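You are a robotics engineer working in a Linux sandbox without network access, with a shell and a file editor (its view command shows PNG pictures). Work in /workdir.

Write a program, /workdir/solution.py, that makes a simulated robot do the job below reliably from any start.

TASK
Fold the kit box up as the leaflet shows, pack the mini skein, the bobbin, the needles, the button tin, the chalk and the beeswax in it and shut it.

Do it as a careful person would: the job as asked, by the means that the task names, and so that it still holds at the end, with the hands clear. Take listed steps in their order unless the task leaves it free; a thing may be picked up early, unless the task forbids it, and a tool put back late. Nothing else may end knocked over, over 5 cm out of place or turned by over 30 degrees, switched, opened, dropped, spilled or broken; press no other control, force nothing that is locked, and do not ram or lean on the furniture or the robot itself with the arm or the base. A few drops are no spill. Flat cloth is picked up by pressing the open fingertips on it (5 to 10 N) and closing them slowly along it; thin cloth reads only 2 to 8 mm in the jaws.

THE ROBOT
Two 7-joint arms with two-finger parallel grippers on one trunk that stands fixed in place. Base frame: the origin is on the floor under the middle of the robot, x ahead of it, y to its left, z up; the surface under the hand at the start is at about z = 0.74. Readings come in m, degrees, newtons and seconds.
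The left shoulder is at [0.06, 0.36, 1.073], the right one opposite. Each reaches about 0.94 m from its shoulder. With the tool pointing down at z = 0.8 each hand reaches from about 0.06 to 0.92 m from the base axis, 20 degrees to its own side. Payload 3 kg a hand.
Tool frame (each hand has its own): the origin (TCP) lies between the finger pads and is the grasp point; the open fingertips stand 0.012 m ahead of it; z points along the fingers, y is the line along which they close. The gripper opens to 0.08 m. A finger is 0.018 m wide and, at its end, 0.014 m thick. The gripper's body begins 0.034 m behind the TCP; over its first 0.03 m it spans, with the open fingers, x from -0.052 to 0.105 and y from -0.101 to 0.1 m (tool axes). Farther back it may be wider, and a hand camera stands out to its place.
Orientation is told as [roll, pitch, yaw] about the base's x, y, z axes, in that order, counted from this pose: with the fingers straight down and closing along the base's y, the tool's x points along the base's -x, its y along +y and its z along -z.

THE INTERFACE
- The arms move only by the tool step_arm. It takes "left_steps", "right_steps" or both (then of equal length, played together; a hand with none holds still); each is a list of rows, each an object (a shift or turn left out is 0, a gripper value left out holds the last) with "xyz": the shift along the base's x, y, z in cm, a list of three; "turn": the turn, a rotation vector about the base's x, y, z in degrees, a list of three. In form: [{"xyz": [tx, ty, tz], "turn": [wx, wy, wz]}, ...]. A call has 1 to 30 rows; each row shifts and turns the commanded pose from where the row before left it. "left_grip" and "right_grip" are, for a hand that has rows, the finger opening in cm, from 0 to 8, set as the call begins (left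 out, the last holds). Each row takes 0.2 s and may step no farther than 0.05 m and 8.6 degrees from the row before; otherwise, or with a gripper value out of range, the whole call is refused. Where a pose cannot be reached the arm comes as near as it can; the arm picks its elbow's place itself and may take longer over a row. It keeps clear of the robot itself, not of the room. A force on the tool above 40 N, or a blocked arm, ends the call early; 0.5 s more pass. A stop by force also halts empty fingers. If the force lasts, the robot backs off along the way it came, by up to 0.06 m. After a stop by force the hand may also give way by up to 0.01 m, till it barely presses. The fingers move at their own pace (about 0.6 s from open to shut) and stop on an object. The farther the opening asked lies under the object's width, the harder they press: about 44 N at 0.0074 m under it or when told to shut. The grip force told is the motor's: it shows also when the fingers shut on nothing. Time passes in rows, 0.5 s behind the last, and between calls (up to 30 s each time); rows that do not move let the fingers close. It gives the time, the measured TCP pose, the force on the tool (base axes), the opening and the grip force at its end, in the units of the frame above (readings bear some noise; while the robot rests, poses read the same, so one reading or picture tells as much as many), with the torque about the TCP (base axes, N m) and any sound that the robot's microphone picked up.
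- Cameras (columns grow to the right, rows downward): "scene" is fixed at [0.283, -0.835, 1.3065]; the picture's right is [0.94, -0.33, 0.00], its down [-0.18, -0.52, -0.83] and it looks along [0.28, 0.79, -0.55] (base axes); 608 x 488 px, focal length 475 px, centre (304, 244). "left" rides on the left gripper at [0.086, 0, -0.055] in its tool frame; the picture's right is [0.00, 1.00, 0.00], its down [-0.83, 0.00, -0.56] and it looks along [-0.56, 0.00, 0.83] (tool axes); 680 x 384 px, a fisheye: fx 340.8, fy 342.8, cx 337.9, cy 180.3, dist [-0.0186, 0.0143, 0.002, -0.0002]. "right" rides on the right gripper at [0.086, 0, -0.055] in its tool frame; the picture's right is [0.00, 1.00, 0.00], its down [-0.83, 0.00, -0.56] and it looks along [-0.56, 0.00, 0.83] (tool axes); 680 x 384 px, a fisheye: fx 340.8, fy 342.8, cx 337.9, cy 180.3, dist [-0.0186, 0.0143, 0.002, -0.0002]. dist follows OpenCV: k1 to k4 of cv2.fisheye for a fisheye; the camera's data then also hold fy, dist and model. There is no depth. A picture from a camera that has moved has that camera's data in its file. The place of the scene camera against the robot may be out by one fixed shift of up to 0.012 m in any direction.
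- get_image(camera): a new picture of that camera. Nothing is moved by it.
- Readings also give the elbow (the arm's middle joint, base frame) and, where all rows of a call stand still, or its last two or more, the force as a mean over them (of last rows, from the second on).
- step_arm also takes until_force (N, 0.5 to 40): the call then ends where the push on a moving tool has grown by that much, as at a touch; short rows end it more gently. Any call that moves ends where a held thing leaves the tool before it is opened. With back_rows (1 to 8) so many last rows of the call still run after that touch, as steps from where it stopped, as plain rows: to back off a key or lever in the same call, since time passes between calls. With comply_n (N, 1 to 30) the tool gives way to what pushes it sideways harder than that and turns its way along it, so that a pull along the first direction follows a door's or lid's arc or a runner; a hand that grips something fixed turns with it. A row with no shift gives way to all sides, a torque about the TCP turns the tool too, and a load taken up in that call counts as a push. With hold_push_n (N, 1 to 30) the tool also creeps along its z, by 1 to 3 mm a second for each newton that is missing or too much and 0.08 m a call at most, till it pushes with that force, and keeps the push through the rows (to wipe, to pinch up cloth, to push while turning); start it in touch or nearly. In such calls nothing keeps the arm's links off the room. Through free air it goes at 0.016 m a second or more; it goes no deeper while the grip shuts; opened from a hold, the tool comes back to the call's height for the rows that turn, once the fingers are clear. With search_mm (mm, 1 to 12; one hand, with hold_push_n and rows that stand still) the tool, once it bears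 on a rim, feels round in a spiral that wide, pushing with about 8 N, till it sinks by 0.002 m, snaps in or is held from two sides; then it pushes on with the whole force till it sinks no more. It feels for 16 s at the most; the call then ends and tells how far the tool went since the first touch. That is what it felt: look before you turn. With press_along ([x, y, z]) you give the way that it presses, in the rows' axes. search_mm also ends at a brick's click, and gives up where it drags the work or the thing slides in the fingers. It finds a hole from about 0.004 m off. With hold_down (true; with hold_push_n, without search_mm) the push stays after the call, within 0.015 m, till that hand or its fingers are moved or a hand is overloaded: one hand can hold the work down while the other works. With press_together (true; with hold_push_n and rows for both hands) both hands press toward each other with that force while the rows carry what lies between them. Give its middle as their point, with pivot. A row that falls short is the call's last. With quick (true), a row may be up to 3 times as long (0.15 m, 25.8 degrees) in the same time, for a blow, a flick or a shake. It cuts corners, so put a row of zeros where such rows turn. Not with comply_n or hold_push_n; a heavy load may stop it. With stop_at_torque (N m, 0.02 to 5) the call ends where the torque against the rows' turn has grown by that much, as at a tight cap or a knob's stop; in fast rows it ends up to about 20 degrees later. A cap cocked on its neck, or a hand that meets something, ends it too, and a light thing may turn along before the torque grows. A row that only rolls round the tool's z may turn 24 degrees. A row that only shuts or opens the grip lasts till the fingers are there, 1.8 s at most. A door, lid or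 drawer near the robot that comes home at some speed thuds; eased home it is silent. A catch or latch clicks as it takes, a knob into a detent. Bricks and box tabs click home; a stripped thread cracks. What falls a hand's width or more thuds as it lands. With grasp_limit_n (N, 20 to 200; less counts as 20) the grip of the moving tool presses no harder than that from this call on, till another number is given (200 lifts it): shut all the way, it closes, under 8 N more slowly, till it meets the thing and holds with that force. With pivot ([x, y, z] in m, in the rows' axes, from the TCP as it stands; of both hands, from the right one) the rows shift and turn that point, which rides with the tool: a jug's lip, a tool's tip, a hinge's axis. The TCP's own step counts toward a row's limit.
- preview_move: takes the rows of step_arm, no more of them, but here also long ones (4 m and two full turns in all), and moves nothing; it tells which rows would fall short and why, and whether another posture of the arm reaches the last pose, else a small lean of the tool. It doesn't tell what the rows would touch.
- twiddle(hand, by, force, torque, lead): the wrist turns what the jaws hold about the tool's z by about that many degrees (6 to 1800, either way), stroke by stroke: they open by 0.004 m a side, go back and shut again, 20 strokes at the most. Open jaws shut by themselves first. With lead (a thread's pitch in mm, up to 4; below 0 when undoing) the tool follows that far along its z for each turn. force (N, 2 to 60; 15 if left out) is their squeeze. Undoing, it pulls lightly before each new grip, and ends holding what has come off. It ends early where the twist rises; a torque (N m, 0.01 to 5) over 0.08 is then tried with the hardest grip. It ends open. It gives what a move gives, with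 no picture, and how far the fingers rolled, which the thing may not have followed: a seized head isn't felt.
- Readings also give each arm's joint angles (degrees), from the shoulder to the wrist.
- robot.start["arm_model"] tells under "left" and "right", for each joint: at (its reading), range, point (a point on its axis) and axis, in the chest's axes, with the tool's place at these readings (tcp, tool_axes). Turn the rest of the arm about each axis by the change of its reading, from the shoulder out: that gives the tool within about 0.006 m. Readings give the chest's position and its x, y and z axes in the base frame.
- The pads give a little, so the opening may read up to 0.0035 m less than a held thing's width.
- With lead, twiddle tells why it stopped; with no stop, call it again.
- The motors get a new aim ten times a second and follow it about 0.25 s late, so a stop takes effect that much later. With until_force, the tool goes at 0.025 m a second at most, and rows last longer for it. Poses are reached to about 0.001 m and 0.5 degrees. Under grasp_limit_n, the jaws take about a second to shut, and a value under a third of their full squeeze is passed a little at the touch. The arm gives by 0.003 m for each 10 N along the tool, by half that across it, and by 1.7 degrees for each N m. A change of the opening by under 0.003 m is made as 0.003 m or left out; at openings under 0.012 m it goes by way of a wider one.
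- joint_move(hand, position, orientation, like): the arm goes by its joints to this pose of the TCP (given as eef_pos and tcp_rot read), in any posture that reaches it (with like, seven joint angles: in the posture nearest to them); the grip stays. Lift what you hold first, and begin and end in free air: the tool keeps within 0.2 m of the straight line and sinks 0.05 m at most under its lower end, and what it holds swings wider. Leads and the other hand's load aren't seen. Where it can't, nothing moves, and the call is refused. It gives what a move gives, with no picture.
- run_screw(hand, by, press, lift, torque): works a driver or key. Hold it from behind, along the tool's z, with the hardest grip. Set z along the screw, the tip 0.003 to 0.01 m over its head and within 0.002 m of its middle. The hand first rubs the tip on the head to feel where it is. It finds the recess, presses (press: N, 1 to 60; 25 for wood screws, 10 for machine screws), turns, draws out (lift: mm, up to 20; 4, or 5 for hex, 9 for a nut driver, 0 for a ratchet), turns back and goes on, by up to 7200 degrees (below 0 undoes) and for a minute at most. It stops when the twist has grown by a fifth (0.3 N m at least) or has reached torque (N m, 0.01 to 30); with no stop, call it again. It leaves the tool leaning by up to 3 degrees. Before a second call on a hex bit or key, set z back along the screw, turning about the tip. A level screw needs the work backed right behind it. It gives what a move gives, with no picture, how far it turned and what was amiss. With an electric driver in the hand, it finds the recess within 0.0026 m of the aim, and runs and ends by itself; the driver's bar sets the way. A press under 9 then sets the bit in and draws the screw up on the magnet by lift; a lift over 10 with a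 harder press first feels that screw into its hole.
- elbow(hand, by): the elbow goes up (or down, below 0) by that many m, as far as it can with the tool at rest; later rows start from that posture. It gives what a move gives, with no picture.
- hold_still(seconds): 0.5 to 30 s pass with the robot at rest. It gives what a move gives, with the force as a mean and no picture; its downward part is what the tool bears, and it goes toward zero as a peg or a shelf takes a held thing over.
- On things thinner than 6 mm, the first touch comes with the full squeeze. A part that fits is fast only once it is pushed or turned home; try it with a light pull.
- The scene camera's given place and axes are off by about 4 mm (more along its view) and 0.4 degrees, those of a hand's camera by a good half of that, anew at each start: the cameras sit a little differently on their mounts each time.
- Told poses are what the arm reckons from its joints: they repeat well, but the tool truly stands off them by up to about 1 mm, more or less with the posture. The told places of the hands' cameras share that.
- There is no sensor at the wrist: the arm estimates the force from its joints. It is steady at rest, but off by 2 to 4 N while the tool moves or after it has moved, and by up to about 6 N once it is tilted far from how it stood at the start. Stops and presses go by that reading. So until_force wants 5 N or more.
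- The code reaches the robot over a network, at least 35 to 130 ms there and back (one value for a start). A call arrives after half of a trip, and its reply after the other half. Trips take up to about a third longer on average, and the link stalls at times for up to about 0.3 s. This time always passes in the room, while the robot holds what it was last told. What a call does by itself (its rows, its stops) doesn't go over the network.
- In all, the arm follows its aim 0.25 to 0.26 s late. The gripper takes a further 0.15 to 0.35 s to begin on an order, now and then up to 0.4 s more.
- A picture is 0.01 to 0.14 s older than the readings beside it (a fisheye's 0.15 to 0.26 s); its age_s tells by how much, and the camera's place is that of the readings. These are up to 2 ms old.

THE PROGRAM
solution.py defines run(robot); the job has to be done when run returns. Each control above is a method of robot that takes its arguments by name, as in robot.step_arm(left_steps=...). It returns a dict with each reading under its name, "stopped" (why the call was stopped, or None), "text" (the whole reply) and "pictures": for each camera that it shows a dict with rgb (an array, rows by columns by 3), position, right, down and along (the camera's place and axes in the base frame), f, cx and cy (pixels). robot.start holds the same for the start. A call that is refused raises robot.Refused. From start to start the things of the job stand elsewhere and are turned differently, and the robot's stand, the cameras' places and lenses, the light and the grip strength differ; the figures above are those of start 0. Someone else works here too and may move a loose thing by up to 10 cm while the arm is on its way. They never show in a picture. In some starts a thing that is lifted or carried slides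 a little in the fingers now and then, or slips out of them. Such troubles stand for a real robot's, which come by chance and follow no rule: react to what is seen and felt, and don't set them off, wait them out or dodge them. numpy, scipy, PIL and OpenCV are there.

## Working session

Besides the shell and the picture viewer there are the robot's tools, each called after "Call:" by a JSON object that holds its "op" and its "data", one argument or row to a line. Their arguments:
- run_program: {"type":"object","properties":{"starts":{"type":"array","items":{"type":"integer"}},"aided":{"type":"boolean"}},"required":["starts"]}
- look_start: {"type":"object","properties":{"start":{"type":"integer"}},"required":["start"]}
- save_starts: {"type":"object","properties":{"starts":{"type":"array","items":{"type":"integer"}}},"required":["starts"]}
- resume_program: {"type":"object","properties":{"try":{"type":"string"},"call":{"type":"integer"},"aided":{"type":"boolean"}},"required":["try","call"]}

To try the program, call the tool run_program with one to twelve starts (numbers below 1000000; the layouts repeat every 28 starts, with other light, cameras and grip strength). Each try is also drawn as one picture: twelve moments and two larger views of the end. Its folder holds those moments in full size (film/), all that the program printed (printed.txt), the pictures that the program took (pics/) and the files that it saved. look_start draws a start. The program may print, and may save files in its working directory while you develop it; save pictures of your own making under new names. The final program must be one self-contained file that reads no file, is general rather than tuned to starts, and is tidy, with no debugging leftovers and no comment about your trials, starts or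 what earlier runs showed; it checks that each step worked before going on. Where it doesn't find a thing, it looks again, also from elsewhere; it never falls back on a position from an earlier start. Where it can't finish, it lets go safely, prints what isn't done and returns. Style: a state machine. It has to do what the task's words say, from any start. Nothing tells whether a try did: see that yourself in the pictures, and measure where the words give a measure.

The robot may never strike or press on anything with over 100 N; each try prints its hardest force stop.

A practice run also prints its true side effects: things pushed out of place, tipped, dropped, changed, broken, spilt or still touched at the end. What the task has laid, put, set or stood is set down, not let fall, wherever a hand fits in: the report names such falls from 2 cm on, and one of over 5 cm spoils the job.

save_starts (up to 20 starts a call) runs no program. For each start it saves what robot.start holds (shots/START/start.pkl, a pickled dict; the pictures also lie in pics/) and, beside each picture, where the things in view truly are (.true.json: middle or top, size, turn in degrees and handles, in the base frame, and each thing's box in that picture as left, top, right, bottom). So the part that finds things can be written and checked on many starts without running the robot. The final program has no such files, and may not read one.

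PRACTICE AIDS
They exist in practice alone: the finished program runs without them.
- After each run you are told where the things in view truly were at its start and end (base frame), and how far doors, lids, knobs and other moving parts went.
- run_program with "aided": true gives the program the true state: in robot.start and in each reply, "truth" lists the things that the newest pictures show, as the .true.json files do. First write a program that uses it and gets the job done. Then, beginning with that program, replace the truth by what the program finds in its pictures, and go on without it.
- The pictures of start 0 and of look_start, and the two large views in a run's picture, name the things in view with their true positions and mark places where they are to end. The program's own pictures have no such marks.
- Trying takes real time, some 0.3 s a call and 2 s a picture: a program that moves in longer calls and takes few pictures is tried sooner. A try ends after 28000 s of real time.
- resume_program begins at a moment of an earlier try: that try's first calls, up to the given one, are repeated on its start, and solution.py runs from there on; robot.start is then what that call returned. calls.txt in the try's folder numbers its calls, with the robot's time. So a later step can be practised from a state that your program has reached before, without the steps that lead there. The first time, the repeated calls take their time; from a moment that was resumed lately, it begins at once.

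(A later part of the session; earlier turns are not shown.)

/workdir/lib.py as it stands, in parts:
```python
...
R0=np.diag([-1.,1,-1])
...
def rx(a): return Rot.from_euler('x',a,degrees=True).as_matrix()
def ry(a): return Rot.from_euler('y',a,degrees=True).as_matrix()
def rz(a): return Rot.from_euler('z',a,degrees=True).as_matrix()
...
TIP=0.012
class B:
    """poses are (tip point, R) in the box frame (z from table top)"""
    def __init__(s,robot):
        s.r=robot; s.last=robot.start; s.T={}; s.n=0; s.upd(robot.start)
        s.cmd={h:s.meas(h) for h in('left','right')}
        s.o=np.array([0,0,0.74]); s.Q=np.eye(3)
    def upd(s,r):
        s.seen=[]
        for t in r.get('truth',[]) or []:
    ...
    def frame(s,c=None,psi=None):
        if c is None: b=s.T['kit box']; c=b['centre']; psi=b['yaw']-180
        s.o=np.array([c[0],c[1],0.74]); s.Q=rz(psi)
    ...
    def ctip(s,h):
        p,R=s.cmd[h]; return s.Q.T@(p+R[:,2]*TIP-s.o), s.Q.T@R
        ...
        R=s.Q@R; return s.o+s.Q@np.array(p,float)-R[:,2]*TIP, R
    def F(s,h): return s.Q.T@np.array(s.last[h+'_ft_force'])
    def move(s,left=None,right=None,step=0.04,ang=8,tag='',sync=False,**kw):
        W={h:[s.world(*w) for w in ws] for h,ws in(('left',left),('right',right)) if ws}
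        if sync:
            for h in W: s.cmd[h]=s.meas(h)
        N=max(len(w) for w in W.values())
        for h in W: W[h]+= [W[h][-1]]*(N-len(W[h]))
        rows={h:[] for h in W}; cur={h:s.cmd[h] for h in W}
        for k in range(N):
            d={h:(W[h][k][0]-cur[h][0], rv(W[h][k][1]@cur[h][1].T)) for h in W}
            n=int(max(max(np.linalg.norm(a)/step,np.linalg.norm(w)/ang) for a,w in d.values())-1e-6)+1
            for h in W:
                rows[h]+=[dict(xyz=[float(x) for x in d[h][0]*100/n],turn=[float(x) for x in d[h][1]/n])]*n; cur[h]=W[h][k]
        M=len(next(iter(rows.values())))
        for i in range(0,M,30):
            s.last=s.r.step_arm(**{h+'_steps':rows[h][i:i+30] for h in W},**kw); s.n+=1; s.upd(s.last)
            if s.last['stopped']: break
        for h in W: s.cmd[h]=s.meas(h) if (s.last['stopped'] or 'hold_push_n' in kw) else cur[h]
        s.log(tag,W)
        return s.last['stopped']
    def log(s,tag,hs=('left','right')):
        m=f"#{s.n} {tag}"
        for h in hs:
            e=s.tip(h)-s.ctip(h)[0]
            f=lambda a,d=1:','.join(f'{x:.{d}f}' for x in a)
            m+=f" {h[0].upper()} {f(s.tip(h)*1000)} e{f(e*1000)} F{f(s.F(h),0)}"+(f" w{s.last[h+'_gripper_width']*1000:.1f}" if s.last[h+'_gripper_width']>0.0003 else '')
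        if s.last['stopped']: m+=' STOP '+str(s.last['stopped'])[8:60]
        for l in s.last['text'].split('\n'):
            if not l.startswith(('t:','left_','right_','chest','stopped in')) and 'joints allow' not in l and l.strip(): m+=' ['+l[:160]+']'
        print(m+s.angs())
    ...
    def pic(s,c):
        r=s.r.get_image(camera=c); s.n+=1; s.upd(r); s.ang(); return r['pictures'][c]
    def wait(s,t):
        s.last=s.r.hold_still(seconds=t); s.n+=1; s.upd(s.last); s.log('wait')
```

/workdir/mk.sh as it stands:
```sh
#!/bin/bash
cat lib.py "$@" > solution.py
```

Call:
{"op": "resume_program", "data": {
  "try": "006_start5",
  "call": 3,
  "aided": true
}}

```text
start 5: the program ran to its end; ended at 18 s after 6 calls; force stops 1, the hardest at 40 N; side effects: kit is still touched; picture: runs/008_start5/film.png
truly, at the start (base frame, m): kit box middle [0.52, -0.049, 0.741], turned -178.0 degrees; mini skein middle [0.419, 0.186, 0.75], turned 85.0 degrees; kit box inside top [0.52, -0.051, 0.743], turned -178.0 degrees; bobbin middle [0.54, 0.451, 0.75], turned 163.0 degrees; needles middle [0.577, 0.351, 0.748], turned 84.0 degrees; button tin middle [0.641, 0.221, 0.749], turned 156.0 degrees; chalk middle [0.461, 0.264, 0.748], turned 158.0 degrees; beeswax middle [0.628, 0.452, 0.748], turned 153.0 degrees; kit box front wall middle [0.516, 0.084, 0.741], turned to -0.0 degrees (shut 90.0, open 0.0); kit box wall top middle [0.516, 0.114, 0.741], turned to -0.0 degrees (shut 90.0, open 0.0); kit box inner wall middle [0.515, 0.143, 0.741], turned to 0.0 degrees (shut 90.0, open 0.0); kit box left front ear middle [0.644, 0.087, 0.741], turned to -0.0 degrees (shut 90.0, open 0.0); kit box left side middle [0.648, -0.046, 0.741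], turned to 0.0 degrees (shut 90.0, open 0.0); kit box right front ear middle [0.389, 0.08, 0.741], turned to -0.0 degrees (shut 90.0, open 0.0); kit box right side middle [0.392, -0.053, 0.741], turned to 0.0 degrees (shut 90.0, open 0.0); kit box back wall middle [0.524, -0.182, 0.741], turned to -0.0 degrees (shut 90.0, open 0.0)
truly, at the end (base frame, m): kit box middle [0.529, -0.048, 0.741], turned -178.0 degrees; mini skein middle [0.419, 0.186, 0.75], turned 85.0 degrees; kit box inside top [0.529, -0.05, 0.743], turned -178.0 degrees; bobbin middle [0.54, 0.451, 0.75], turned 163.0 degrees; needles middle [0.577, 0.351, 0.748], turned 84.0 degrees; button tin middle [0.641, 0.221, 0.749], turned 156.0 degrees; chalk middle [0.461, 0.264, 0.748], turned 158.0 degrees; beeswax middle [0.628, 0.452, 0.748], turned 153.0 degrees; kit box right side middle [0.401, -0.054, 0.742], turned to 1.4 degrees (shut 90.0, open 0.0); kit box front wall middle [0.523, 0.085, 0.742], turned to 0.0 degrees (shut 90.0, open 0.0); kit box wall top middle [0.522, 0.115, 0.742], turned to -0.0 degrees (shut 90.0, open 0.0); kit box inner wall middle [0.521, 0.144, 0.742], turned to -0.0 degrees (shut 90.0, open 0.0); kit box right back ear middle [0.407, -0.186, 0.742], turned to 0.0 degrees (shut 90.0, open 0.0); kit box left front ear middle [0.651, 0.09, 0.742], turned to 0.0 degrees (shut 90.0, open 0.0); kit box left side middle [0.657, -0.043, 0.742], turned to 0.1 degrees (shut 90.0, open 0.0); kit box right front ear middle [0.395, 0.078, 0.742], turned to 0.0 degrees (shut 90.0, open 0.0)
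truly, parts that move: kit box front wall turns from 90 (shut) to 0 (open) degrees: -0 at the start, -0 to 0.1 on the way, 0 at the end; kit box wall top turns from 90 (shut) to 0 (open) degrees: -0 at the start, -0 to -0 on the way, -0 at the end; kit box inner wall turns from 90 (shut) to 0 (open) degrees: 0 at the start, 0 to 0 on the way, -0 at the end; kit box left front ear turns from 90 (shut) to 0 (open) degrees: -0 at the start, -0 to -0 on the way, 0 at the end; kit box left side turns from 90 (shut) to 0 (open) degrees: 0 at the start, 0 to 0.1 on the way, 0.1 at the end; kit box right front ear turns from 90 (shut) to 0 (open) degrees: -0 at the start, -0 to -0 on the way, 0 at the end; kit box right side turns from 90 (shut) to 0 (open) degrees: 0 at the start, 0 to 1.4 on the way, 1.4 at the end; kit box back wall turns from 90 (shut) to 0 (open) degrees: -0 at the start, -0 to -0 on the way, -0 at the end
#1 hold L 21.7,69.9,6.0 e0.0,0.0,0.0 F-6,1,26 || 1,-1,1 y-179 t0 
#2  R -118.9,-19.8,12.6 e0.1,0.2,0.5 F0,-1,0 w80.1 || 1,-1,1 y-179 t0 
#3  R -117.7,-20.4,1.1 e0.0,0.0,0.0 F0,-1,0 w80.1 STOP in row 6 (right hand): the force on the tool changed || 1,-1,1 y-179 t0 
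#4 edge R -110.2,-20.1,1.3 e0.0,0.0,0.0 F-0,-1,0 w80.1 STOP in row 5 (left hand): the force on the tool passed i [stops so far: 1, the hardest at 40 N] || 6,-0,1 y-178 t0 
#5  R -93.3,-20.1,21.2 e-0.3,-0.1,0.1 F-0,-1,1 w80.1 [stops so far: 1, the hardest at 40 N] || 9,1,1 y-178 t0 RS=1
     || 9,1,1 y-178 t0 RS=1
```

```bash
cd /workdir; cat > e.py <<'E'
def run(robot):
    b=B(robot); b.frame()
    RL=rx(-25)@rz(90)@R0
    RR=R0
    V=0.0
    b.move(left=[([0.075,0.1,0.15],RL),([0.075,V,0.012],RL)],right=[([-0.175,V,0.15],RR),([-0.175,V,0.02],RR)],left_grip=0,right_grip=0,tag='above')
    b.move(left=[([0.075,V,-0.01],RL)],until_force=6,step=0.003,tag='touch')
    b.move(left=[b.ctip('left')]*4,hold_push_n=20,hold_down=True,press_along=[0,0,-1],tag='hold')
    b.move(right=[([-0.168,V,0.0],RR)],step=0.01)
    b.move(right=[([-0.157,V,0.0],RR)],step=0.002,tag='edge')
    b.wait(0.5)
    p=b.ctip('right')[0]
    for dz,du in((0.002,0.0005),(0.004,0.001),(0.008,0.002),(0.015,0.004),(0.025,0.01)):
        b.move(right=[(p+[du,0,dz],RR)],step=0.002)
    if b.A['RS']<5: return
    for u,z in((-0.135,0.025),(-0.12,0.025),(-0.112,0.025)):
        b.move(right=[([u,V,z],RR)],step=0.005)
    b.move(right=[([-0.16,V,0.03],RR)],step=0.01)
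    b.wait(3)
    for u,z in((-0.10,0.035),(-0.085,0.035)):
        b.move(right=[([-0.112,V,0.035],RR),([u,V,z],RR)],step=0.01)
        b.move(right=[([-0.112,V,0.035],RR),([-0.16,V,0.035],RR)],step=0.01)
    b.wait(10)
    b.pic('right')
E
./mk.sh e.py
```

```text
(no output)
```

Call:
{"op": "run_program", "data": {
  "starts": [5],
  "aided": true
}}

```text
start 5: the program ran to its end; ended at 18 s after 11 calls; force stops 1, the hardest at 40 N; side effects: kit is still touched; picture: runs/009_start5/film.png
truly, at the start (base frame, m): kit box middle [0.52, -0.049, 0.741], turned -178.0 degrees; mini skein middle [0.419, 0.186, 0.75], turned 85.0 degrees; kit box inside top [0.52, -0.051, 0.743], turned -178.0 degrees; bobbin middle [0.54, 0.451, 0.75], turned 163.0 degrees; needles middle [0.577, 0.351, 0.748], turned 84.0 degrees; button tin middle [0.641, 0.221, 0.749], turned 156.0 degrees; chalk middle [0.461, 0.264, 0.748], turned 158.0 degrees; beeswax middle [0.628, 0.452, 0.748], turned 153.0 degrees; kit box front wall middle [0.516, 0.084, 0.741], turned to -0.0 degrees (shut 90.0, open 0.0); kit box wall top middle [0.516, 0.114, 0.741], turned to -0.0 degrees (shut 90.0, open 0.0); kit box inner wall middle [0.515, 0.143, 0.741], turned to 0.0 degrees (shut 90.0, open 0.0); kit box left front ear middle [0.644, 0.087, 0.741], turned to -0.0 degrees (shut 90.0, open 0.0); kit box left side middle [0.648, -0.046, 0.741], turned to 0.0 degrees (shut 90.0, open 0.0); kit box right front ear middle [0.389, 0.08, 0.741], turned to -0.0 degrees (shut 90.0, open 0.0); kit box right side middle [0.392, -0.053, 0.741], turned to 0.0 degrees (shut 90.0, open 0.0); kit box back wall middle [0.524, -0.182, 0.741], turned to -0.0 degrees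 (shut 90.0, open 0.0)
truly, at the end (base frame, m): kit box middle [0.524, -0.049, 0.741], turned -178.0 degrees; mini skein middle [0.419, 0.186, 0.75], turned 85.0 degrees; kit box inside top [0.524, -0.051, 0.743], turned -178.0 degrees; bobbin middle [0.54, 0.451, 0.75], turned 163.0 degrees; needles middle [0.577, 0.351, 0.748], turned 84.0 degrees; button tin middle [0.641, 0.221, 0.749], turned 156.0 degrees; chalk middle [0.461, 0.264, 0.748], turned 158.0 degrees; beeswax middle [0.628, 0.452, 0.748], turned 153.0 degrees; kit box right side middle [0.396, -0.053, 0.742], turned to 0.0 degrees (shut 90.0, open 0.0); kit box left side middle [0.652, -0.046, 0.742], turned to 0.1 degrees (shut 90.0, open 0.0); kit box right back ear middle [0.4, -0.186, 0.742], turned to 0.0 degrees (shut 90.0, open 0.0); kit box left front ear middle [0.648, 0.087, 0.742], turned to 0.0 degrees (shut 90.0, open 0.0); kit box right front ear middle [0.392, 0.079, 0.742], turned to 0.0 degrees (shut 90.0, open 0.0); kit box front wall middle [0.52, 0.084, 0.742], turned to 0.0 degrees (shut 90.0, open 0.0); kit box left back ear middle [0.656, -0.178, 0.742], turned to 0.1 degrees (shut 90.0, open 0.0); kit box back wall middle [0.528, -0.183, 0.741], turned to -0.0 degrees (shut 90.0, open 0.0)
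truly, parts that move: kit box front wall turns from 90 (shut) to 0 (open) degrees: -0 at the start, -0 to -0 on the way, 0 at the end; kit box wall top turns from 90 (shut) to 0 (open) degrees: -0 at the start, -0 to -0 on the way, -0 at the end; kit box inner wall turns from 90 (shut) to 0 (open) degrees: 0 at the start, 0 to 0 on the way, 0 at the end; kit box left front ear turns from 90 (shut) to 0 (open) degrees: -0 at the start, -0 to -0 on the way, 0 at the end; kit box left side turns from 90 (shut) to 0 (open) degrees: 0 at the start, 0 to 0.1 on the way, 0.1 at the end; kit box right front ear turns from 90 (shut) to 0 (open) degrees: -0 at the start, -0 to -0 on the way, 0 at the end; kit box right side turns from 90 (shut) to 0 (open) degrees: 0 at the start, 0 to 0 on the way, 0 at the end; kit box back wall turns from 90 (shut) to 0 (open) degrees: -0 at the start, -0 to -0 on the way, -0 at the end
#1 above L 74.0,-0.2,11.9 e-1.0,-0.2,-0.1 F-1,0,3 R -174.6,-0.4,19.8 e0.4,-0.4,-0.2 F1,-2,1 || 0,0,1 y-178 t0 
#2 touch L 74.7,-0.2,6.5 e0.0,0.0,0.0 F-1,0,3 STOP in row 5 (left hand): the force on the tool changed  || 0,0,1 y-178 t0 
#3 hold L 74.9,-0.4,6.2 e0.0,0.0,0.0 F-5,2,21 || 0,0,1 y-179 t0 
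#4  R -168.6,0.1,0.4 e-0.6,0.1,0.4 F-0,-2,1 || 0,0,1 y-179 t0 
#5 edge R -161.3,0.2,0.4 e0.0,0.0,0.0 F-1,-1,-0 STOP in row 6 (left hand): the force on the tool passed i [stops so far: 1, the hardest at 40 N] || 3,-0,1 y-178 t0 
#6 wait L 76.3,-1.1,6.8 e1.3,-0.7,0.5 F-0,-1,3 R -161.5,0.2,0.3 e-0.2,0.0,-0.1 F-1,-1,-0 [stops so far: 1, the hardest at 40 N] || 4,-0,1 y-178 t0 
#7  R -161.2,-0.2,1.8 e-0.4,-0.3,-0.6 F1,-1,-0 [stops so far: 1, the hardest at 40 N] || 4,-0,1 y-178 t0 
#8  R -159.7,0.4,4.4 e0.6,0.2,-0.0 F1,-1,0 [stops so far: 1, the hardest at 40 N] || 4,-0,1 y-178 t0 
#9  R -160.0,0.2,7.9 e-0.7,0.0,-0.5 F1,-1,0 [stops so far: 1, the hardest at 40 N] || 4,-0,1 y-178 t0 
#10  R -158.2,0.1,15.1 e-0.9,-0.1,-0.3 F-0,-2,-0 [stops so far: 1, the hardest at 40 N] || 4,-0,1 y-178 t0 
#11  R -151.8,-0.4,24.7 e-0.5,-0.5,-0.7 F-0,-1,0 [stops so far: 1, the hardest at 40 N] || 4,-0,1 y-178 t0
```

```bash
cd /workdir; cat > e.py <<'E'
def run(robot):
    b=B(robot); b.frame([0.52,-0.049],2)
    RL=rx(-25)@rz(90)@R0
    RR=R0
    V=0.0
    p=b.ctip('left')[0]
    b.move(left=[(p+[0,0,-0.004],RL)],step=0.002,tag='press')
    b.move(right=[([-0.168,V,0.0],RR)],step=0.01)
    for u in (-0.163,-0.162,-0.161,-0.160,-0.159,-0.158,-0.157):
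        st=b.move(right=[([u,V,0.0],RR)],left=[b.ctip('left')],step=0.002,tag='edge')
        if st: print(b.last['text']); return
    b.wait(0.5)
    p=b.ctip('right')[0]
    for dz,du in((0.002,0.0005),(0.004,0.001),(0.008,0.002),(0.015,0.004),(0.025,0.01)):
        b.move(right=[(p+[du,0,dz],RR)],left=[b.ctip('left')],step=0.002)
E
./mk.sh e.py
```

```text
(no output)
```

Call:
{"op": "resume_program", "data": {
  "try": "009_start5",
  "call": 2,
  "aided": true
}}

```text
start 5: the program ran to its end; ended at 22 s after 15 calls; force stops 0; side effects: kit is still touched; picture: runs/010_start5/film.png
truly, at the start (base frame, m): kit box middle [0.52, -0.049, 0.741], turned -178.0 degrees; mini skein middle [0.419, 0.186, 0.75], turned 85.0 degrees; kit box inside top [0.52, -0.051, 0.743], turned -178.0 degrees; bobbin middle [0.54, 0.451, 0.75], turned 163.0 degrees; needles middle [0.577, 0.351, 0.748], turned 84.0 degrees; button tin middle [0.641, 0.221, 0.749], turned 156.0 degrees; chalk middle [0.461, 0.264, 0.748], turned 158.0 degrees; beeswax middle [0.628, 0.452, 0.748], turned 153.0 degrees; kit box front wall middle [0.516, 0.084, 0.741], turned to -0.0 degrees (shut 90.0, open 0.0); kit box wall top middle [0.516, 0.114, 0.741], turned to -0.0 degrees (shut 90.0, open 0.0); kit box inner wall middle [0.515, 0.143, 0.741], turned to 0.0 degrees (shut 90.0, open 0.0); kit box left front ear middle [0.644, 0.087, 0.741], turned to -0.0 degrees (shut 90.0, open 0.0); kit box left side middle [0.648, -0.046, 0.741], turned to 0.0 degrees (shut 90.0, open 0.0); kit box right front ear middle [0.389, 0.08, 0.741], turned to -0.0 degrees (shut 90.0, open 0.0); kit box right side middle [0.392, -0.053, 0.741], turned to 0.0 degrees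 (shut 90.0, open 0.0); kit box back wall middle [0.524, -0.182, 0.741], turned to -0.0 degrees (shut 90.0, open 0.0)
truly, at the end (base frame, m): kit box middle [0.525, -0.049, 0.741], turned -178.0 degrees; mini skein middle [0.419, 0.186, 0.75], turned 85.0 degrees; kit box inside top [0.526, -0.051, 0.743], turned -178.0 degrees; bobbin middle [0.54, 0.451, 0.75], turned 163.0 degrees; needles middle [0.577, 0.351, 0.748], turned 84.0 degrees; button tin middle [0.641, 0.221, 0.749], turned 156.0 degrees; chalk middle [0.461, 0.264, 0.748], turned 158.0 degrees; beeswax middle [0.628, 0.452, 0.748], turned 153.0 degrees; kit box right side middle [0.397, -0.053, 0.742], turned to 1.2 degrees (shut 90.0, open 0.0); kit box left side middle [0.654, -0.045, 0.742], turned to 0.1 degrees (shut 90.0, open 0.0); kit box right front ear middle [0.393, 0.079, 0.742], turned to 0.0 degrees (shut 90.0, open 0.0); kit box right back ear middle [0.402, -0.186, 0.742], turned to 0.0 degrees (shut 90.0, open 0.0); kit box left front ear middle [0.649, 0.087, 0.742], turned to 0.0 degrees (shut 90.0, open 0.0); kit box front wall middle [0.521, 0.084, 0.741], turned to 0.0 degrees (shut 90.0, open 0.0); kit box left back ear middle [0.658, -0.178, 0.742], turned to 0.0 degrees (shut 90.0, open 0.0); kit box back wall middle [0.53, -0.183, 0.741], turned to 0.0 degrees (shut 90.0, open 0.0)
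truly, parts that move: kit box front wall turns from 90 (shut) to 0 (open) degrees: -0 at the start, -0 to -0 on the way, 0 at the end; kit box wall top turns from 90 (shut) to 0 (open) degrees: -0 at the start, -0 to -0 on the way, -0 at the end; kit box inner wall turns from 90 (shut) to 0 (open) degrees: 0 at the start, 0 to 0 on the way, 0 at the end; kit box left front ear turns from 90 (shut) to 0 (open) degrees: -0 at the start, -0 to -0 on the way, 0 at the end; kit box left side turns from 90 (shut) to 0 (open) degrees: 0 at the start, 0 to 0.1 on the way, 0.1 at the end; kit box right front ear turns from 90 (shut) to 0 (open) degrees: -0 at the start, -0 to -0 on the way, 0 at the end; kit box right side turns from 90 (shut) to 0 (open) degrees: 0 at the start, 0 to 2.1 on the way, 1.2 at the end; kit box back wall turns from 90 (shut) to 0 (open) degrees: -0 at the start, -0 to -0 on the way, 0 at the end
#1 press L 75.2,-0.4,6.1 e0.4,-0.2,3.8 F-2,0,12 || 0,0,1 y-179 t0 
#2  R -168.3,0.1,0.6 e-0.3,0.1,0.6 F-2,-1,1 || 0,0,1 y-179 t0 
#3 edge L 75.1,-0.4,6.1 e0.3,-0.2,3.8 F-2,-0,12 R -163.1,0.5,0.3 e-0.1,0.5,0.3 F-0,-2,0 || 0,0,1 y-179 t0 
#4 edge L 75.2,-0.4,6.1 e0.4,-0.2,3.8 F-2,-0,11 R -163.0,0.2,0.2 e-1.0,0.2,0.2 F-3,-1,0 || 0,0,1 y-178 t0 
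#5 edge L 75.9,-0.3,6.5 e1.1,-0.1,4.2 F-1,-1,10 R -162.0,0.2,0.5 e-1.0,0.2,0.5 F-4,-0,-0 || 1,-0,1 y-178 t0 
#6 edge L 76.4,-0.2,6.6 e1.5,-0.0,4.3 F1,-1,10 R -161.3,0.1,0.4 e-1.3,0.1,0.4 F-5,-1,1 || 2,-0,1 y-178 t0 
#7 edge L 76.5,-0.0,6.6 e1.7,0.2,4.3 F1,-1,10 R -160.4,0.1,0.3 e-1.4,0.1,0.3 F-6,-2,1 || 3,-0,1 y-178 t0 
#8 edge L 76.4,-0.1,6.3 e1.5,0.1,4.0 F1,-1,10 R -160.2,0.1,0.3 e-2.2,0.1,0.3 F-7,-1,1 || 3,-0,1 y-178 t0 
#9 edge L 76.5,-0.0,6.3 e1.7,0.2,4.0 F1,-1,10 R -159.0,-0.5,0.2 e-2.0,-0.5,0.2 F-6,-1,2 || 4,-0,1 y-178 t0 
#10 wait L 76.6,-0.0,6.3 e1.8,0.2,4.0 F1,-1,10 R -158.9,-0.5,0.2 e-1.9,-0.5,0.2 F-6,-1,1 || 4,-0,1 y-178 t0 
#11  L 76.7,-0.0,6.3 e1.9,0.2,4.0 F2,-1,10 R -158.7,-0.9,0.5 e-2.2,-0.9,-1.5 F-6,-2,0 || 5,-0,1 y-178 t0 
#12  L 76.4,0.2,6.3 e1.6,0.4,4.0 F1,-1,10 R -157.9,-0.9,3.0 e-1.9,-0.9,-1.0 F-3,-1,-0 || 5,-0,1 y-178 t0 RS=2
#13  L 76.5,0.2,6.3 e1.7,0.4,4.0 F1,-1,10 R -154.8,-0.0,7.8 e0.2,-0.0,-0.2 F-1,-0,-1 || 6,-0,1 y-178 t0 RS=1
#14  L 76.4,0.2,6.3 e1.6,0.4,4.0 F1,-1,10 R -153.4,-0.7,15.0 e-0.4,-0.7,0.0 F-0,-0,-1 || 6,-0,1 y-178 t0 RS=1
#15  L 76.3,0.2,6.3 e1.5,0.4,4.0 F0,-0,11 R -147.9,0.0,24.9 e-0.9,0.0,-0.1 F-1,-1,-1 || 5,-0,1 y-178 t0 RS=1
```

```bash
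cd /workdir; sed -i "s/'chest','stopped in'/'chest','stopped in','stops so far'/" lib.py; cat > e.py <<'E'
def run(robot):
    b=B(robot); b.frame([0.52,-0.049],2)
    RL=rx(-25)@rz(90)@R0
    RR=R0
    V=0.0
    p=b.ctip('left')[0]
    b.move(left=[(p+[0,0,-0.004],RL)],right=[([-0.23,V,0.02],RR)],step=0.01,tag='press')
    b.move(left=[(p+[-0.035,0,-0.004],RL)],step=0.005,tag='drag')
    b.frame()
    RR=ry(-50)@R0
    b.move(right=[([-0.2,V,0.02],RR),([-0.18,V,-0.025],RR),([-0.148,V,-0.015],RR)],step=0.02)
    b.wait(0.5)
    for z in (-0.009,-0.006,-0.003,0,0.005,0.01):
        b.move(right=[([-0.148,V,z],RR)]*3,step=0.003); print(b.last['right_mean force'])
    for a in (30,45,60,75,90):
        a=np.radians(a)
        b.move(right=[([-0.1015-0.04*np.cos(a)-0.008*np.sin(a),V,0.04*np.sin(a)-0.008*np.cos(a)],RR)]*3,step=0.005); print(b.last['right_mean force'])
    b.move(right=[([-0.19,V,0.03],RR)]*3,step=0.01); print(b.last['right_mean force'])
    b.wait(10)
    b.pic('right')
E
./mk.sh e.py
```

```text
(no output)
```

Call:
{"op": "resume_program", "data": {
  "try": "009_start5",
  "call": 2,
  "aided": true
}}

```text
start 5: the program ran to its end; ended at 43 s after 18 calls; force stops 0; side effects: kit is still touched; picture: runs/011_start5/film.png
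truly, at the start (base frame, m): kit box middle [0.52, -0.049, 0.741], turned -178.0 degrees; mini skein middle [0.419, 0.186, 0.75], turned 85.0 degrees; kit box inside top [0.52, -0.051, 0.743], turned -178.0 degrees; bobbin middle [0.54, 0.451, 0.75], turned 163.0 degrees; needles middle [0.577, 0.351, 0.748], turned 84.0 degrees; button tin middle [0.641, 0.221, 0.749], turned 156.0 degrees; chalk middle [0.461, 0.264, 0.748], turned 158.0 degrees; beeswax middle [0.628, 0.452, 0.748], turned 153.0 degrees; kit box front wall middle [0.516, 0.084, 0.741], turned to -0.0 degrees (shut 90.0, open 0.0); kit box wall top middle [0.516, 0.114, 0.741], turned to -0.0 degrees (shut 90.0, open 0.0); kit box inner wall middle [0.515, 0.143, 0.741], turned to 0.0 degrees (shut 90.0, open 0.0); kit box left front ear middle [0.644, 0.087, 0.741], turned to -0.0 degrees (shut 90.0, open 0.0); kit box left side middle [0.648, -0.046, 0.741], turned to 0.0 degrees (shut 90.0, open 0.0); kit box right front ear middle [0.389, 0.08, 0.741], turned to -0.0 degrees (shut 90.0, open 0.0); kit box right side middle [0.392, -0.053, 0.741], turned to 0.0 degrees (shut 90.0, open 0.0); kit box back wall middle [0.524, -0.182, 0.741], turned to -0.0 degrees (shut 90.0, open 0.0)
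truly, at the end (base frame, m): kit box middle [0.491, -0.051, 0.741], turned -178.0 degrees; mini skein middle [0.419, 0.186, 0.75], turned 85.0 degrees; kit box inside top [0.491, -0.053, 0.743], turned -178.0 degrees; bobbin middle [0.54, 0.451, 0.75], turned 163.0 degrees; needles middle [0.577, 0.351, 0.748], turned 84.0 degrees; button tin middle [0.641, 0.221, 0.749], turned 156.0 degrees; chalk middle [0.461, 0.264, 0.748], turned 158.0 degrees; beeswax middle [0.628, 0.452, 0.748], turned 153.0 degrees; kit box left side middle [0.619, -0.046, 0.742], turned to 0.1 degrees (shut 90.0, open 0.0); kit box left front ear middle [0.613, 0.086, 0.742], turned to 0.0 degrees (shut 90.0, open 0.0); kit box right side middle [0.362, -0.056, 0.742], turned to 0.0 degrees (shut 90.0, open 0.0); kit box front wall middle [0.485, 0.082, 0.742], turned to 0.0 degrees (shut 90.0, open 0.0); kit box left back ear middle [0.623, -0.179, 0.742], turned to 0.1 degrees (shut 90.0, open 0.0); kit box back wall middle [0.496, -0.184, 0.741], turned to 0.0 degrees (shut 90.0, open 0.0); kit box wall top middle [0.484, 0.112, 0.742], turned to -0.0 degrees (shut 90.0, open 0.0); kit box right front ear middle [0.358, 0.077, 0.742], turned to 0.0 degrees (shut 90.0, open 0.0)
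truly, parts that move: kit box front wall turns from 90 (shut) to 0 (open) degrees: -0 at the start, -0 to -0 on the way, 0 at the end; kit box wall top turns from 90 (shut) to 0 (open) degrees: -0 at the start, -0 to -0 on the way, -0 at the end; kit box inner wall turns from 90 (shut) to 0 (open) degrees: 0 at the start, 0 to 0 on the way, 0 at the end; kit box left front ear turns from 90 (shut) to 0 (open) degrees: -0 at the start, -0 to -0 on the way, 0 at the end; kit box left side turns from 90 (shut) to 0 (open) degrees: 0 at the start, 0 to 0.1 on the way, 0.1 at the end; kit box right front ear turns from 90 (shut) to 0 (open) degrees: -0 at the start, -0 to -0 on the way, 0 at the end; kit box right side turns from 90 (shut) to 0 (open) degrees: 0 at the start, 0 to 0 on the way, 0 at the end; kit box back wall turns from 90 (shut) to 0 (open) degrees: -0 at the start, -0 to -0 on the way, 0 at the end
#1 press L 75.1,-0.4,6.1 e0.3,-0.2,3.8 F-1,-0,10 R -230.3,0.2,20.3 e-0.3,0.2,0.3 F0,-1,0 || 0,0,1 y-179 t0 
#2 drag L 41.7,-0.1,6.4 e1.9,0.1,4.1 F2,-0,10 || -29,-1,1 y-178 t0 
#3  R -200.3,-0.3,19.4 e-52.3,-0.3,34.4 F-1,-0,0 [right hand out of reach, approached as far as the arm can: row 7 (row 7: the arm would meet the robot's body; short by 0.001 m and 7.0 degrees)] || 0,0,1 y-178 t0 
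#4 wait L 70.3,0.9,6.3 e1.4,0.1,4.0 F2,0,11 R -200.2,-0.2,19.4 e-52.2,-0.2,34.4 F-0,-0,0 || 0,0,1 y-178 t0 
#5  R -200.5,-0.1,25.2 e-52.5,-0.1,34.2 F-1,-1,-1 || 0,0,1 y-178 t0 
[-0.98, -0.82, -0.62]
#6  R -200.6,-0.0,28.9 e-52.6,-0.0,34.9 F-0,-2,-1 || 0,0,1 y-178 t0 
[-0.16, -1.53, -0.6]
#7  R -200.4,-0.0,31.7 e-52.4,-0.0,34.7 F-0,-2,-1 || 0,0,1 y-178 t0 
[-0.26, -2.25, -1.05]
#8  R -200.5,-0.1,34.3 e-52.5,-0.1,34.3 F-0,-1,-0 || 0,0,1 y-178 t0 
[-0.45, -1.51, -0.27]
#9  R -200.7,-0.2,39.1 e-52.7,-0.2,34.1 F-1,-1,-1 || 0,0,1 y-178 t0 
[-1.29, -1.19, -0.99]
#10  R -200.5,-0.0,44.0 e-52.5,-0.0,34.0 F-2,-2,-0 || 0,0,1 y-178 t0 
[-1.56, -1.64, -0.29]
#11  R -192.2,0.3,47.9 e-52.0,0.3,34.8 F-1,-1,-1 || 0,0,1 y-178 t0 
[-1.25, -0.74, -1.03]
#12  R -187.4,0.1,57.0 e-52.0,0.1,34.3 F-1,-1,-0 || 0,0,1 y-178 t0 
[-1.19, -0.82, -0.32]
#13  R -180.9,0.4,65.6 e-52.5,0.4,34.9 F-2,-2,-1 || 0,0,1 y-178 t0 
[-1.77, -2.1, -0.54]
#14  R -171.9,0.4,71.2 e-52.3,0.4,34.6 F-1,-2,1 || 0,0,1 y-178 t0 
[-1.18, -1.7, 0.77]
#15  R -162.1,-0.2,75.1 e-52.6,-0.2,35.1 F-0,-1,-1 || 0,0,1 y-178 t0 
[-0.29, -0.9, -0.56]
#16  R -242.1,0.0,64.9 e-52.1,0.0,34.9 F-0,-2,-1 || 0,0,1 y-178 t0 
[-0.46, -2.14, -0.83]
#17 wait L 70.3,0.9,6.0 e1.4,0.1,3.7 F1,0,11 R -242.0,0.0,64.9 e-52.0,0.0,34.9 F-0,-2,-1 || 0,0,1 y-178 t0 
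     || 0,0,1 y-178 t0
```

```bash
cd /workdir; python3 - <<'E'
s=open('lib.py').read()
s=s.replace("if s.last['stopped']: break","if s.last['stopped'] or 'out of reach' in s.last['text']: break")
s=s.replace("if (s.last['stopped'] or 'hold_push_n' in kw)","if (s.last['stopped'] or 'hold_push_n' in kw or h+' hand out of reach' in s.last['text'])")
s=s.replace("        s.log(tag,W)\n","        s.log(tag,W)\n        if 'out of reach' in s.last['text'] and s.strict: raise SystemExit\n")
s=s.replace("s.n=0;","s.n=0; s.strict=True;")
s=s.replace("""F{f(s.F(h),0)}\"""","""F{f(s.F(h),1 if h+'_mean force' in s.last else 0)}\"""")
s=s.replace("np.array(s.last[h+'_ft_force'])","np.array(s.last.get(h+'_mean force',s.last[h+'_ft_force']))")
s=s.replace("raise SystemExit","raise Done")
s=s.replace("class B:","class Done(Exception): pass\ndef run(robot):\n    try: main(robot)\n    except Done: print('DONE early')\nclass B:")
open('lib.py','w').write(s)
E
cat > e.py <<'E'
def main(robot):
    b=B(robot); b.frame()
    V=-0.03
    RR=ry(-30)@R0
    b.move(right=[([-0.19,V,0.02],RR),([-0.18,V,-0.015],RR),([-0.160,V,-0.015],RR)]+[([-0.160,V,-0.015],RR)]*2,step=0.02)
    for u,z in ((-0.157,-0.013),(-0.154,-0.009),(-0.152,-0.005),(-0.150,0),(-0.148,0.005)):
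        b.move(right=[([u,V,z],RR)]*3,step=0.003)
    if b.A['RS']<5: return
    for a in (30,45,60,75,90):
        a=np.radians(a)
        b.move(right=[([-0.1015-0.04*np.cos(a)-0.009*np.sin(a),V,0.04*np.sin(a)-0.009*np.cos(a)],RR)]*3,step=0.005)
    b.move(right=[([-0.19,V,0.03],RR)]*3,step=0.01)
    b.wait(10)
    b.pic('right')
E
./mk.sh e.py
```

```text
(no output)
```

Call:
{"op": "resume_program", "data": {
  "try": "011_start5",
  "call": 4,
  "aided": true
}}

```text
start 5: the program ran to its end; ended at 42 s after 14 calls; force stops 0; side effects: kit is still touched; picture: runs/012_start5/film.png
truly, at the start (base frame, m): kit box middle [0.52, -0.049, 0.741], turned -178.0 degrees; mini skein middle [0.419, 0.186, 0.75], turned 85.0 degrees; kit box inside top [0.52, -0.051, 0.743], turned -178.0 degrees; bobbin middle [0.54, 0.451, 0.75], turned 163.0 degrees; needles middle [0.577, 0.351, 0.748], turned 84.0 degrees; button tin middle [0.641, 0.221, 0.749], turned 156.0 degrees; chalk middle [0.461, 0.264, 0.748], turned 158.0 degrees; beeswax middle [0.628, 0.452, 0.748], turned 153.0 degrees; kit box front wall middle [0.516, 0.084, 0.741], turned to -0.0 degrees (shut 90.0, open 0.0); kit box wall top middle [0.516, 0.114, 0.741], turned to -0.0 degrees (shut 90.0, open 0.0); kit box inner wall middle [0.515, 0.143, 0.741], turned to 0.0 degrees (shut 90.0, open 0.0); kit box left front ear middle [0.644, 0.087, 0.741], turned to -0.0 degrees (shut 90.0, open 0.0); kit box left side middle [0.648, -0.046, 0.741], turned to 0.0 degrees (shut 90.0, open 0.0); kit box right front ear middle [0.389, 0.08, 0.741], turned to -0.0 degrees (shut 90.0, open 0.0); kit box right side middle [0.392, -0.053, 0.741], turned to 0.0 degrees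 (shut 90.0, open 0.0); kit box back wall middle [0.524, -0.182, 0.741], turned to -0.0 degrees (shut 90.0, open 0.0)
truly, at the end (base frame, m): kit box middle [0.502, -0.05, 0.741], turned -177.0 degrees; mini skein middle [0.419, 0.186, 0.75], turned 85.0 degrees; kit box inside top [0.502, -0.051, 0.743], turned -177.0 degrees; bobbin middle [0.54, 0.451, 0.75], turned 163.0 degrees; needles middle [0.577, 0.351, 0.748], turned 84.0 degrees; button tin middle [0.641, 0.221, 0.749], turned 156.0 degrees; chalk middle [0.461, 0.264, 0.748], turned 158.0 degrees; beeswax middle [0.628, 0.452, 0.748], turned 153.0 degrees; kit box left side middle [0.63, -0.043, 0.742], turned to 1.3 degrees (shut 90.0, open 0.0); kit box right side middle [0.378, -0.057, 0.756], turned to 32.1 degrees (shut 90.0, open 0.0); kit box right back ear middle [0.386, -0.189, 0.756], turned to 0.0 degrees (shut 90.0, open 0.0); kit box front wall middle [0.495, 0.083, 0.742], turned to 0.2 degrees (shut 90.0, open 0.0); kit box left front ear middle [0.623, 0.09, 0.742], turned to 0.0 degrees (shut 90.0, open 0.0); kit box back wall middle [0.51, -0.183, 0.741], turned to 0.0 degrees (shut 90.0, open 0.0); kit box left back ear middle [0.637, -0.175, 0.742], turned to 0.1 degrees (shut 90.0, open 0.0); kit box wall top middle [0.493, 0.113, 0.742], turned to -0.0 degrees (shut 90.0, open 0.0)
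truly, parts that move: kit box front wall turns from 90 (shut) to 0 (open) degrees: -0 at the start, -0 to 0.2 on the way, 0.2 at the end; kit box wall top turns from 90 (shut) to 0 (open) degrees: -0 at the start, -0 to -0 on the way, -0 at the end; kit box inner wall turns from 90 (shut) to 0 (open) degrees: 0 at the start, 0 to 0 on the way, 0 at the end; kit box left front ear turns from 90 (shut) to 0 (open) degrees: -0 at the start, -0 to -0 on the way, 0 at the end; kit box left side turns from 90 (shut) to 0 (open) degrees: 0 at the start, 0 to 4.5 on the way, 1.3 at the end; kit box right front ear turns from 90 (shut) to 0 (open) degrees: -0 at the start, -0 to -0 on the way, 0 at the end; kit box right side turns from 90 (shut) to 0 (open) degrees: 0 at the start, 0 to 68.2 on the way, 32.1 at the end; kit box back wall turns from 90 (shut) to 0 (open) degrees: -0 at the start, -0 to 1.4 on the way, 0 at the end
#1  R -160.0,-30.0,-15.0 e0.0,0.0,-0.0 F-0.5,-0.8,-0.1 || 0,0,1 y-178 t0 
#2  R -157.5,-29.7,-13.3 e-0.5,0.3,-0.3 F-0.7,-1.3,0.2 || 0,0,1 y-178 t0 
#3  R -155.9,-30.2,-9.6 e-1.9,-0.2,-0.6 F-5.4,-2.2,-0.8 || 1,-0,2 y-178 t0 RS=4
#4  R -154.8,-29.7,-6.6 e-2.8,0.3,-1.6 F-7.9,-2.2,-1.9 || 2,-0,3 y-178 t1 LS=1 RS=4
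#5  R -152.4,-30.2,-1.1 e-2.4,-0.2,-1.1 F-8.5,-3.0,-1.4 || 4,-0,4 y-177 t2 LS=2 RS=6
#6  R -151.6,-30.0,3.9 e-3.6,0.0,-1.1 F-10.4,-2.6,-2.3 || 4,1,6 y-178 t2 LS=2 RS=7 BW=1
#7  R -144.8,-30.2,11.2 e-4.2,-0.2,-1.0 F-13.3,-3.6,-2.3 || 10,2,7 y-177 t3 LS=3 RS=11 BW=1
#8  R -140.6,-30.4,20.9 e-4.5,-0.4,-1.1 F-14.9,-4.3,-2.0 || 12,2,9 y-177 t5 LS=4 RS=16 BW=1
#9  R -131.1,-30.3,29.1 e-1.8,-0.3,-1.1 F-7.6,-3.0,-1.0 || 13,2,5 y-177 t2 LS=2 RS=39
#10  R -122.4,-29.9,35.4 e-1.8,0.1,-0.9 F-6.7,-3.0,-2.0 || 13,2,4 y-177 t2 LS=2 RS=53
#11  R -112.2,-29.9,38.7 e-1.7,0.1,-1.3 F-5.6,-1.7,-1.6 || 13,2,3 y-177 t1 LS=1 RS=68
#12  R -189.7,-29.6,29.8 e0.3,0.4,-0.2 F0.2,-1.7,0.2 || 11,1,1 y-177 t0 LS=1 RS=32
#13 wait L 70.5,1.4,6.2 e-0.5,0.4,0.0 F0.5,1.2,11.6 R -189.7,-29.4,29.8 e0.3,0.6,-0.2 F0.1,-1.8,0.3 || 11,1,1 y-177 t0 LS=1 RS=32
     || 11,1,1 y-177 t0 LS=1 RS=32
```

```bash
cd /workdir; cat > e.py <<'E'
def main(robot):
    b=B(robot); b.frame()
    V=-0.07
    RR=ry(-25)@R0
    def P(a,r=0.04):
        # leading tip corner on outer face of wall
        a=np.radians(a); c=np.array([-0.1015-r*np.cos(a)-0.0015*np.sin(a),V,0.0015+r*np.sin(a)-0.0015*np.cos(a)])
        return (c-ry(-25)@[0.009,0,0],RR)
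    b.move(right=[([-0.17,V,0.02],RR)],step=0.02)
    for A in (90,110,130,150,165):
        b.move(right=[P(a) for a in list(range(60,A,10))+[A]*3],step=0.01,tag=str(A))
        b.move(right=[P(a) for a in range(A,50,-15)]+[([-0.17,V,0.03],RR)],step=0.02)
        b.wait(2)
    b.wait(20)
    b.pic('scene')
E
./mk.sh e.py
```

```text
(no output)
```

Call:
{"op": "resume_program", "data": {
  "try": "012_start5",
  "call": 16,
  "aided": true
}}

```text
start 5: the program ran to its end; ended at 93 s after 18 calls; force stops 0; side effects: kit is still touched; picture: runs/013_start5/film.png
truly, at the start (base frame, m): kit box middle [0.52, -0.049, 0.741], turned -178.0 degrees; mini skein middle [0.419, 0.186, 0.75], turned 85.0 degrees; kit box inside top [0.52, -0.051, 0.743], turned -178.0 degrees; bobbin middle [0.54, 0.451, 0.75], turned 163.0 degrees; needles middle [0.577, 0.351, 0.748], turned 84.0 degrees; button tin middle [0.641, 0.221, 0.749], turned 156.0 degrees; chalk middle [0.461, 0.264, 0.748], turned 158.0 degrees; beeswax middle [0.628, 0.452, 0.748], turned 153.0 degrees; kit box front wall middle [0.516, 0.084, 0.741], turned to -0.0 degrees (shut 90.0, open 0.0); kit box wall top middle [0.516, 0.114, 0.741], turned to -0.0 degrees (shut 90.0, open 0.0); kit box inner wall middle [0.515, 0.143, 0.741], turned to 0.0 degrees (shut 90.0, open 0.0); kit box left front ear middle [0.644, 0.087, 0.741], turned to -0.0 degrees (shut 90.0, open 0.0); kit box left side middle [0.648, -0.046, 0.741], turned to 0.0 degrees (shut 90.0, open 0.0); kit box right front ear middle [0.389, 0.08, 0.741], turned to -0.0 degrees (shut 90.0, open 0.0); kit box right side middle [0.392, -0.053, 0.741], turned to 0.0 degrees (shut 90.0, open 0.0);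 kit box back wall middle [0.524, -0.182, 0.741], turned to -0.0 degrees (shut 90.0, open 0.0)
truly, at the end (base frame, m): kit box middle [0.517, -0.05, 0.741], turned -174.0 degrees; mini skein middle [0.419, 0.186, 0.75], turned 85.0 degrees; kit box inside top [0.517, -0.052, 0.743], turned -174.0 degrees; bobbin middle [0.54, 0.451, 0.75], turned 163.0 degrees; needles middle [0.577, 0.351, 0.748], turned 84.0 degrees; button tin middle [0.641, 0.221, 0.749], turned 156.0 degrees; chalk middle [0.461, 0.264, 0.748], turned 158.0 degrees; beeswax middle [0.628, 0.452, 0.748], turned 153.0 degrees; kit box left side middle [0.645, -0.038, 0.742], turned to 1.0 degrees (shut 90.0, open 0.0); kit box right side middle [0.394, -0.062, 0.757], turned to 34.3 degrees (shut 90.0, open 0.0); kit box right back ear middle [0.407, -0.194, 0.756], turned to 0.0 degrees (shut 90.0, open 0.0); kit box front wall middle [0.504, 0.083, 0.742], turned to 0.0 degrees (shut 90.0, open 0.0); kit box back wall middle [0.53, -0.183, 0.741], turned to 0.0 degrees (shut 90.0, open 0.0); kit box left front ear middle [0.632, 0.094, 0.742], turned to 0.0 degrees (shut 90.0, open 0.0); kit box left back ear middle [0.657, -0.17, 0.742], turned to 0.1 degrees (shut 90.0, open 0.0); kit box wall top middle [0.501, 0.112, 0.742], turned to -0.0 degrees (shut 90.0, open 0.0)
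truly, parts that move: kit box front wall turns from 90 (shut) to 0 (open) degrees: -0 at the start, -0 to 0.2 on the way, 0 at the end; kit box wall top turns from 90 (shut) to 0 (open) degrees: -0 at the start, -0 to -0 on the way, -0 at the end; kit box inner wall turns from 90 (shut) to 0 (open) degrees: 0 at the start, 0 to 0 on the way, 0 at the end; kit box left front ear turns from 90 (shut) to 0 (open) degrees: -0 at the start, -0 to -0 on the way, 0 at the end; kit box left side turns from 90 (shut) to 0 (open) degrees: 0 at the start, 0 to 4.5 on the way, 1 at the end; kit box right front ear turns from 90 (shut) to 0 (open) degrees: -0 at the start, -0 to -0 on the way, 0 at the end; kit box right side turns from 90 (shut) to 0 (open) degrees: 0 at the start, 0 to 69.1 on the way, 34.3 at the end; kit box back wall turns from 90 (shut) to 0 (open) degrees: -0 at the start, -0 to 1.4 on the way, 0 at the end
#1  R -171.0,-70.3,19.7 e-1.0,-0.3,-0.3 F-1,0,0 || 0,0,1 y-177 t0 LS=1 RS=32
#2 90 R -112.3,-71.2,36.9 e-1.2,-1.2,-0.8 F-4.5,-2.9,-1.2 || 11,-1,2 y-175 t0 LS=1 RS=69
#3  R -169.5,-70.5,29.7 e0.5,-0.5,-0.3 F-0,-1,-0 || 11,-1,1 y-175 t0 LS=1 RS=35
#4 wait L 59.7,-0.2,6.3 e-0.1,-0.1,0.2 F1.2,1.1,11.0 R -169.5,-70.4,29.6 e0.5,-0.4,-0.4 F-0.1,-0.8,-0.1 || 11,-1,1 y-175 t0 LS=1 RS=35
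#5 110 R -97.8,-69.4,35.5 e-0.4,0.6,-0.3 F-0.5,-1.9,0.4 || 16,-1,1 y-174 t0 LS=1 RS=35
#6  R -170.3,-69.3,29.9 e-0.3,0.7,-0.1 F0,-1,-0 || 16,-1,1 y-174 t0 LS=1 RS=34
#7 wait L 59.6,0.0,6.3 e-0.2,0.1,0.2 F0.8,0.6,10.8 R -170.1,-69.3,29.9 e-0.1,0.7,-0.1 F0.1,-1.1,-0.5 || 16,-1,1 y-174 t0 LS=1 RS=34
#8 130 R -86.1,-69.9,29.1 e-1.0,0.1,-0.2 F-0.9,-1.1,-0.4 || 15,-1,1 y-174 t0 LS=1 RS=34
#9  R -170.2,-69.7,30.7 e-0.2,0.3,0.7 F0,-1,-0 || 15,-1,1 y-174 t0 LS=1 RS=34
#10 wait L 59.5,-0.1,6.3 e-0.3,0.0,0.2 F0.6,0.6,10.8 R -170.1,-69.7,30.6 e-0.1,0.3,0.6 F0.3,-1.1,-0.0 || 15,-1,1 y-174 t0 LS=1 RS=34
#11 150 R -76.9,-69.4,18.8 e-1.2,0.6,-0.2 F-0.3,-0.8,0.2 || 15,-1,1 y-174 t0 LS=1 RS=34
#12  R -170.9,-69.4,29.8 e-0.9,0.6,-0.2 F0,-2,-0 || 15,-1,1 y-174 t0 LS=1 RS=34
#13 wait L 59.4,-0.3,6.3 e-0.4,-0.2,0.2 F0.4,0.5,10.9 R -170.7,-69.5,29.7 e-0.7,0.5,-0.3 F0.0,-1.7,-0.1 || 15,-1,1 y-174 t0 LS=1 RS=34
#14 165 R -71.9,-69.8,9.5 e-0.5,0.2,0.0 F-0.4,-1.7,-0.1 || 15,-1,1 y-174 t0 LS=1 RS=34
#15  R -170.9,-69.3,30.3 e-0.9,0.7,0.3 F0,-1,0 || 15,-1,1 y-174 t0 LS=1 RS=34
#16 wait L 59.3,-0.3,6.3 e-0.5,-0.2,0.2 F0.4,0.3,10.9 R -170.6,-69.2,30.3 e-0.6,0.8,0.3 F0.2,-1.3,0.3 || 15,-1,1 y-174 t0 LS=1 RS=34
#17 wait L 59.2,-0.4,6.3 e-0.6,-0.3,0.2 F0.2,0.2,10.9 R -170.6,-69.2,30.3 e-0.6,0.8,0.3 F0.2,-1.3,0.3 || 15,-1,1 y-174 t0 LS=1 RS=34
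     || 15,-1,1 y-174 t0 LS=1 RS=34
```

```bash
cd /workdir; cat > e.py <<'E'
def main(robot):
    b=B(robot); b.frame()
    V=-0.0
    RL=rx(-15)@rz(0)@R0
    RL=R0
    def P(u,z,a):
        # outer pad's lower edge at (u,z); lean a (positive = inward)
        return (np.array([u,V,z])+ry(a)@[0.04,0,0],ry(a)@rz(90)@R0)
    b.move(left=[([0.175,V+0.1,0.15],RL),([0.175,V,0.08],RL),([0.175,V,0.008],RL)],right=[P(-0.165,0.15,-3),P(-0.162,0.1,-3),P(-0.162,0.008,-3)],left_grip=0,right_grip=8,tag='above')
    b.move(left=[([0.172,V,0.0],RL),([0.162,V,0.0],RL)],right=[P(-0.16,0.0006,-3),P(-0.153,0.0006,-3)],step=0.004)
    b.move(left=[([0.161,V,0.0],RL)]*3,right=[P(-0.151,0.0006,-3)]*3,step=0.004)
    for A in (3,6,10,15,20,25,30):
        a=np.radians(A); z=0.053*np.sin(a)+0.0006; u=-0.151+0.053*(1-np.cos(a))+0.0015*np.sin(a)
        lean=np.degrees(np.arcsin((z-0.0035)/0.094)) if z>0.0035 else np.degrees(np.arcsin((z-0.0035)/0.08))
        b.move(left=[([0.161,V,0.0],RL)]*3,right=[P(u,z,lean)]*3,step=0.004,tag=f'{A} {lean:.1f}')
    b.pic('scene')
E
./mk.sh e.py
```

```text
(no output)
```

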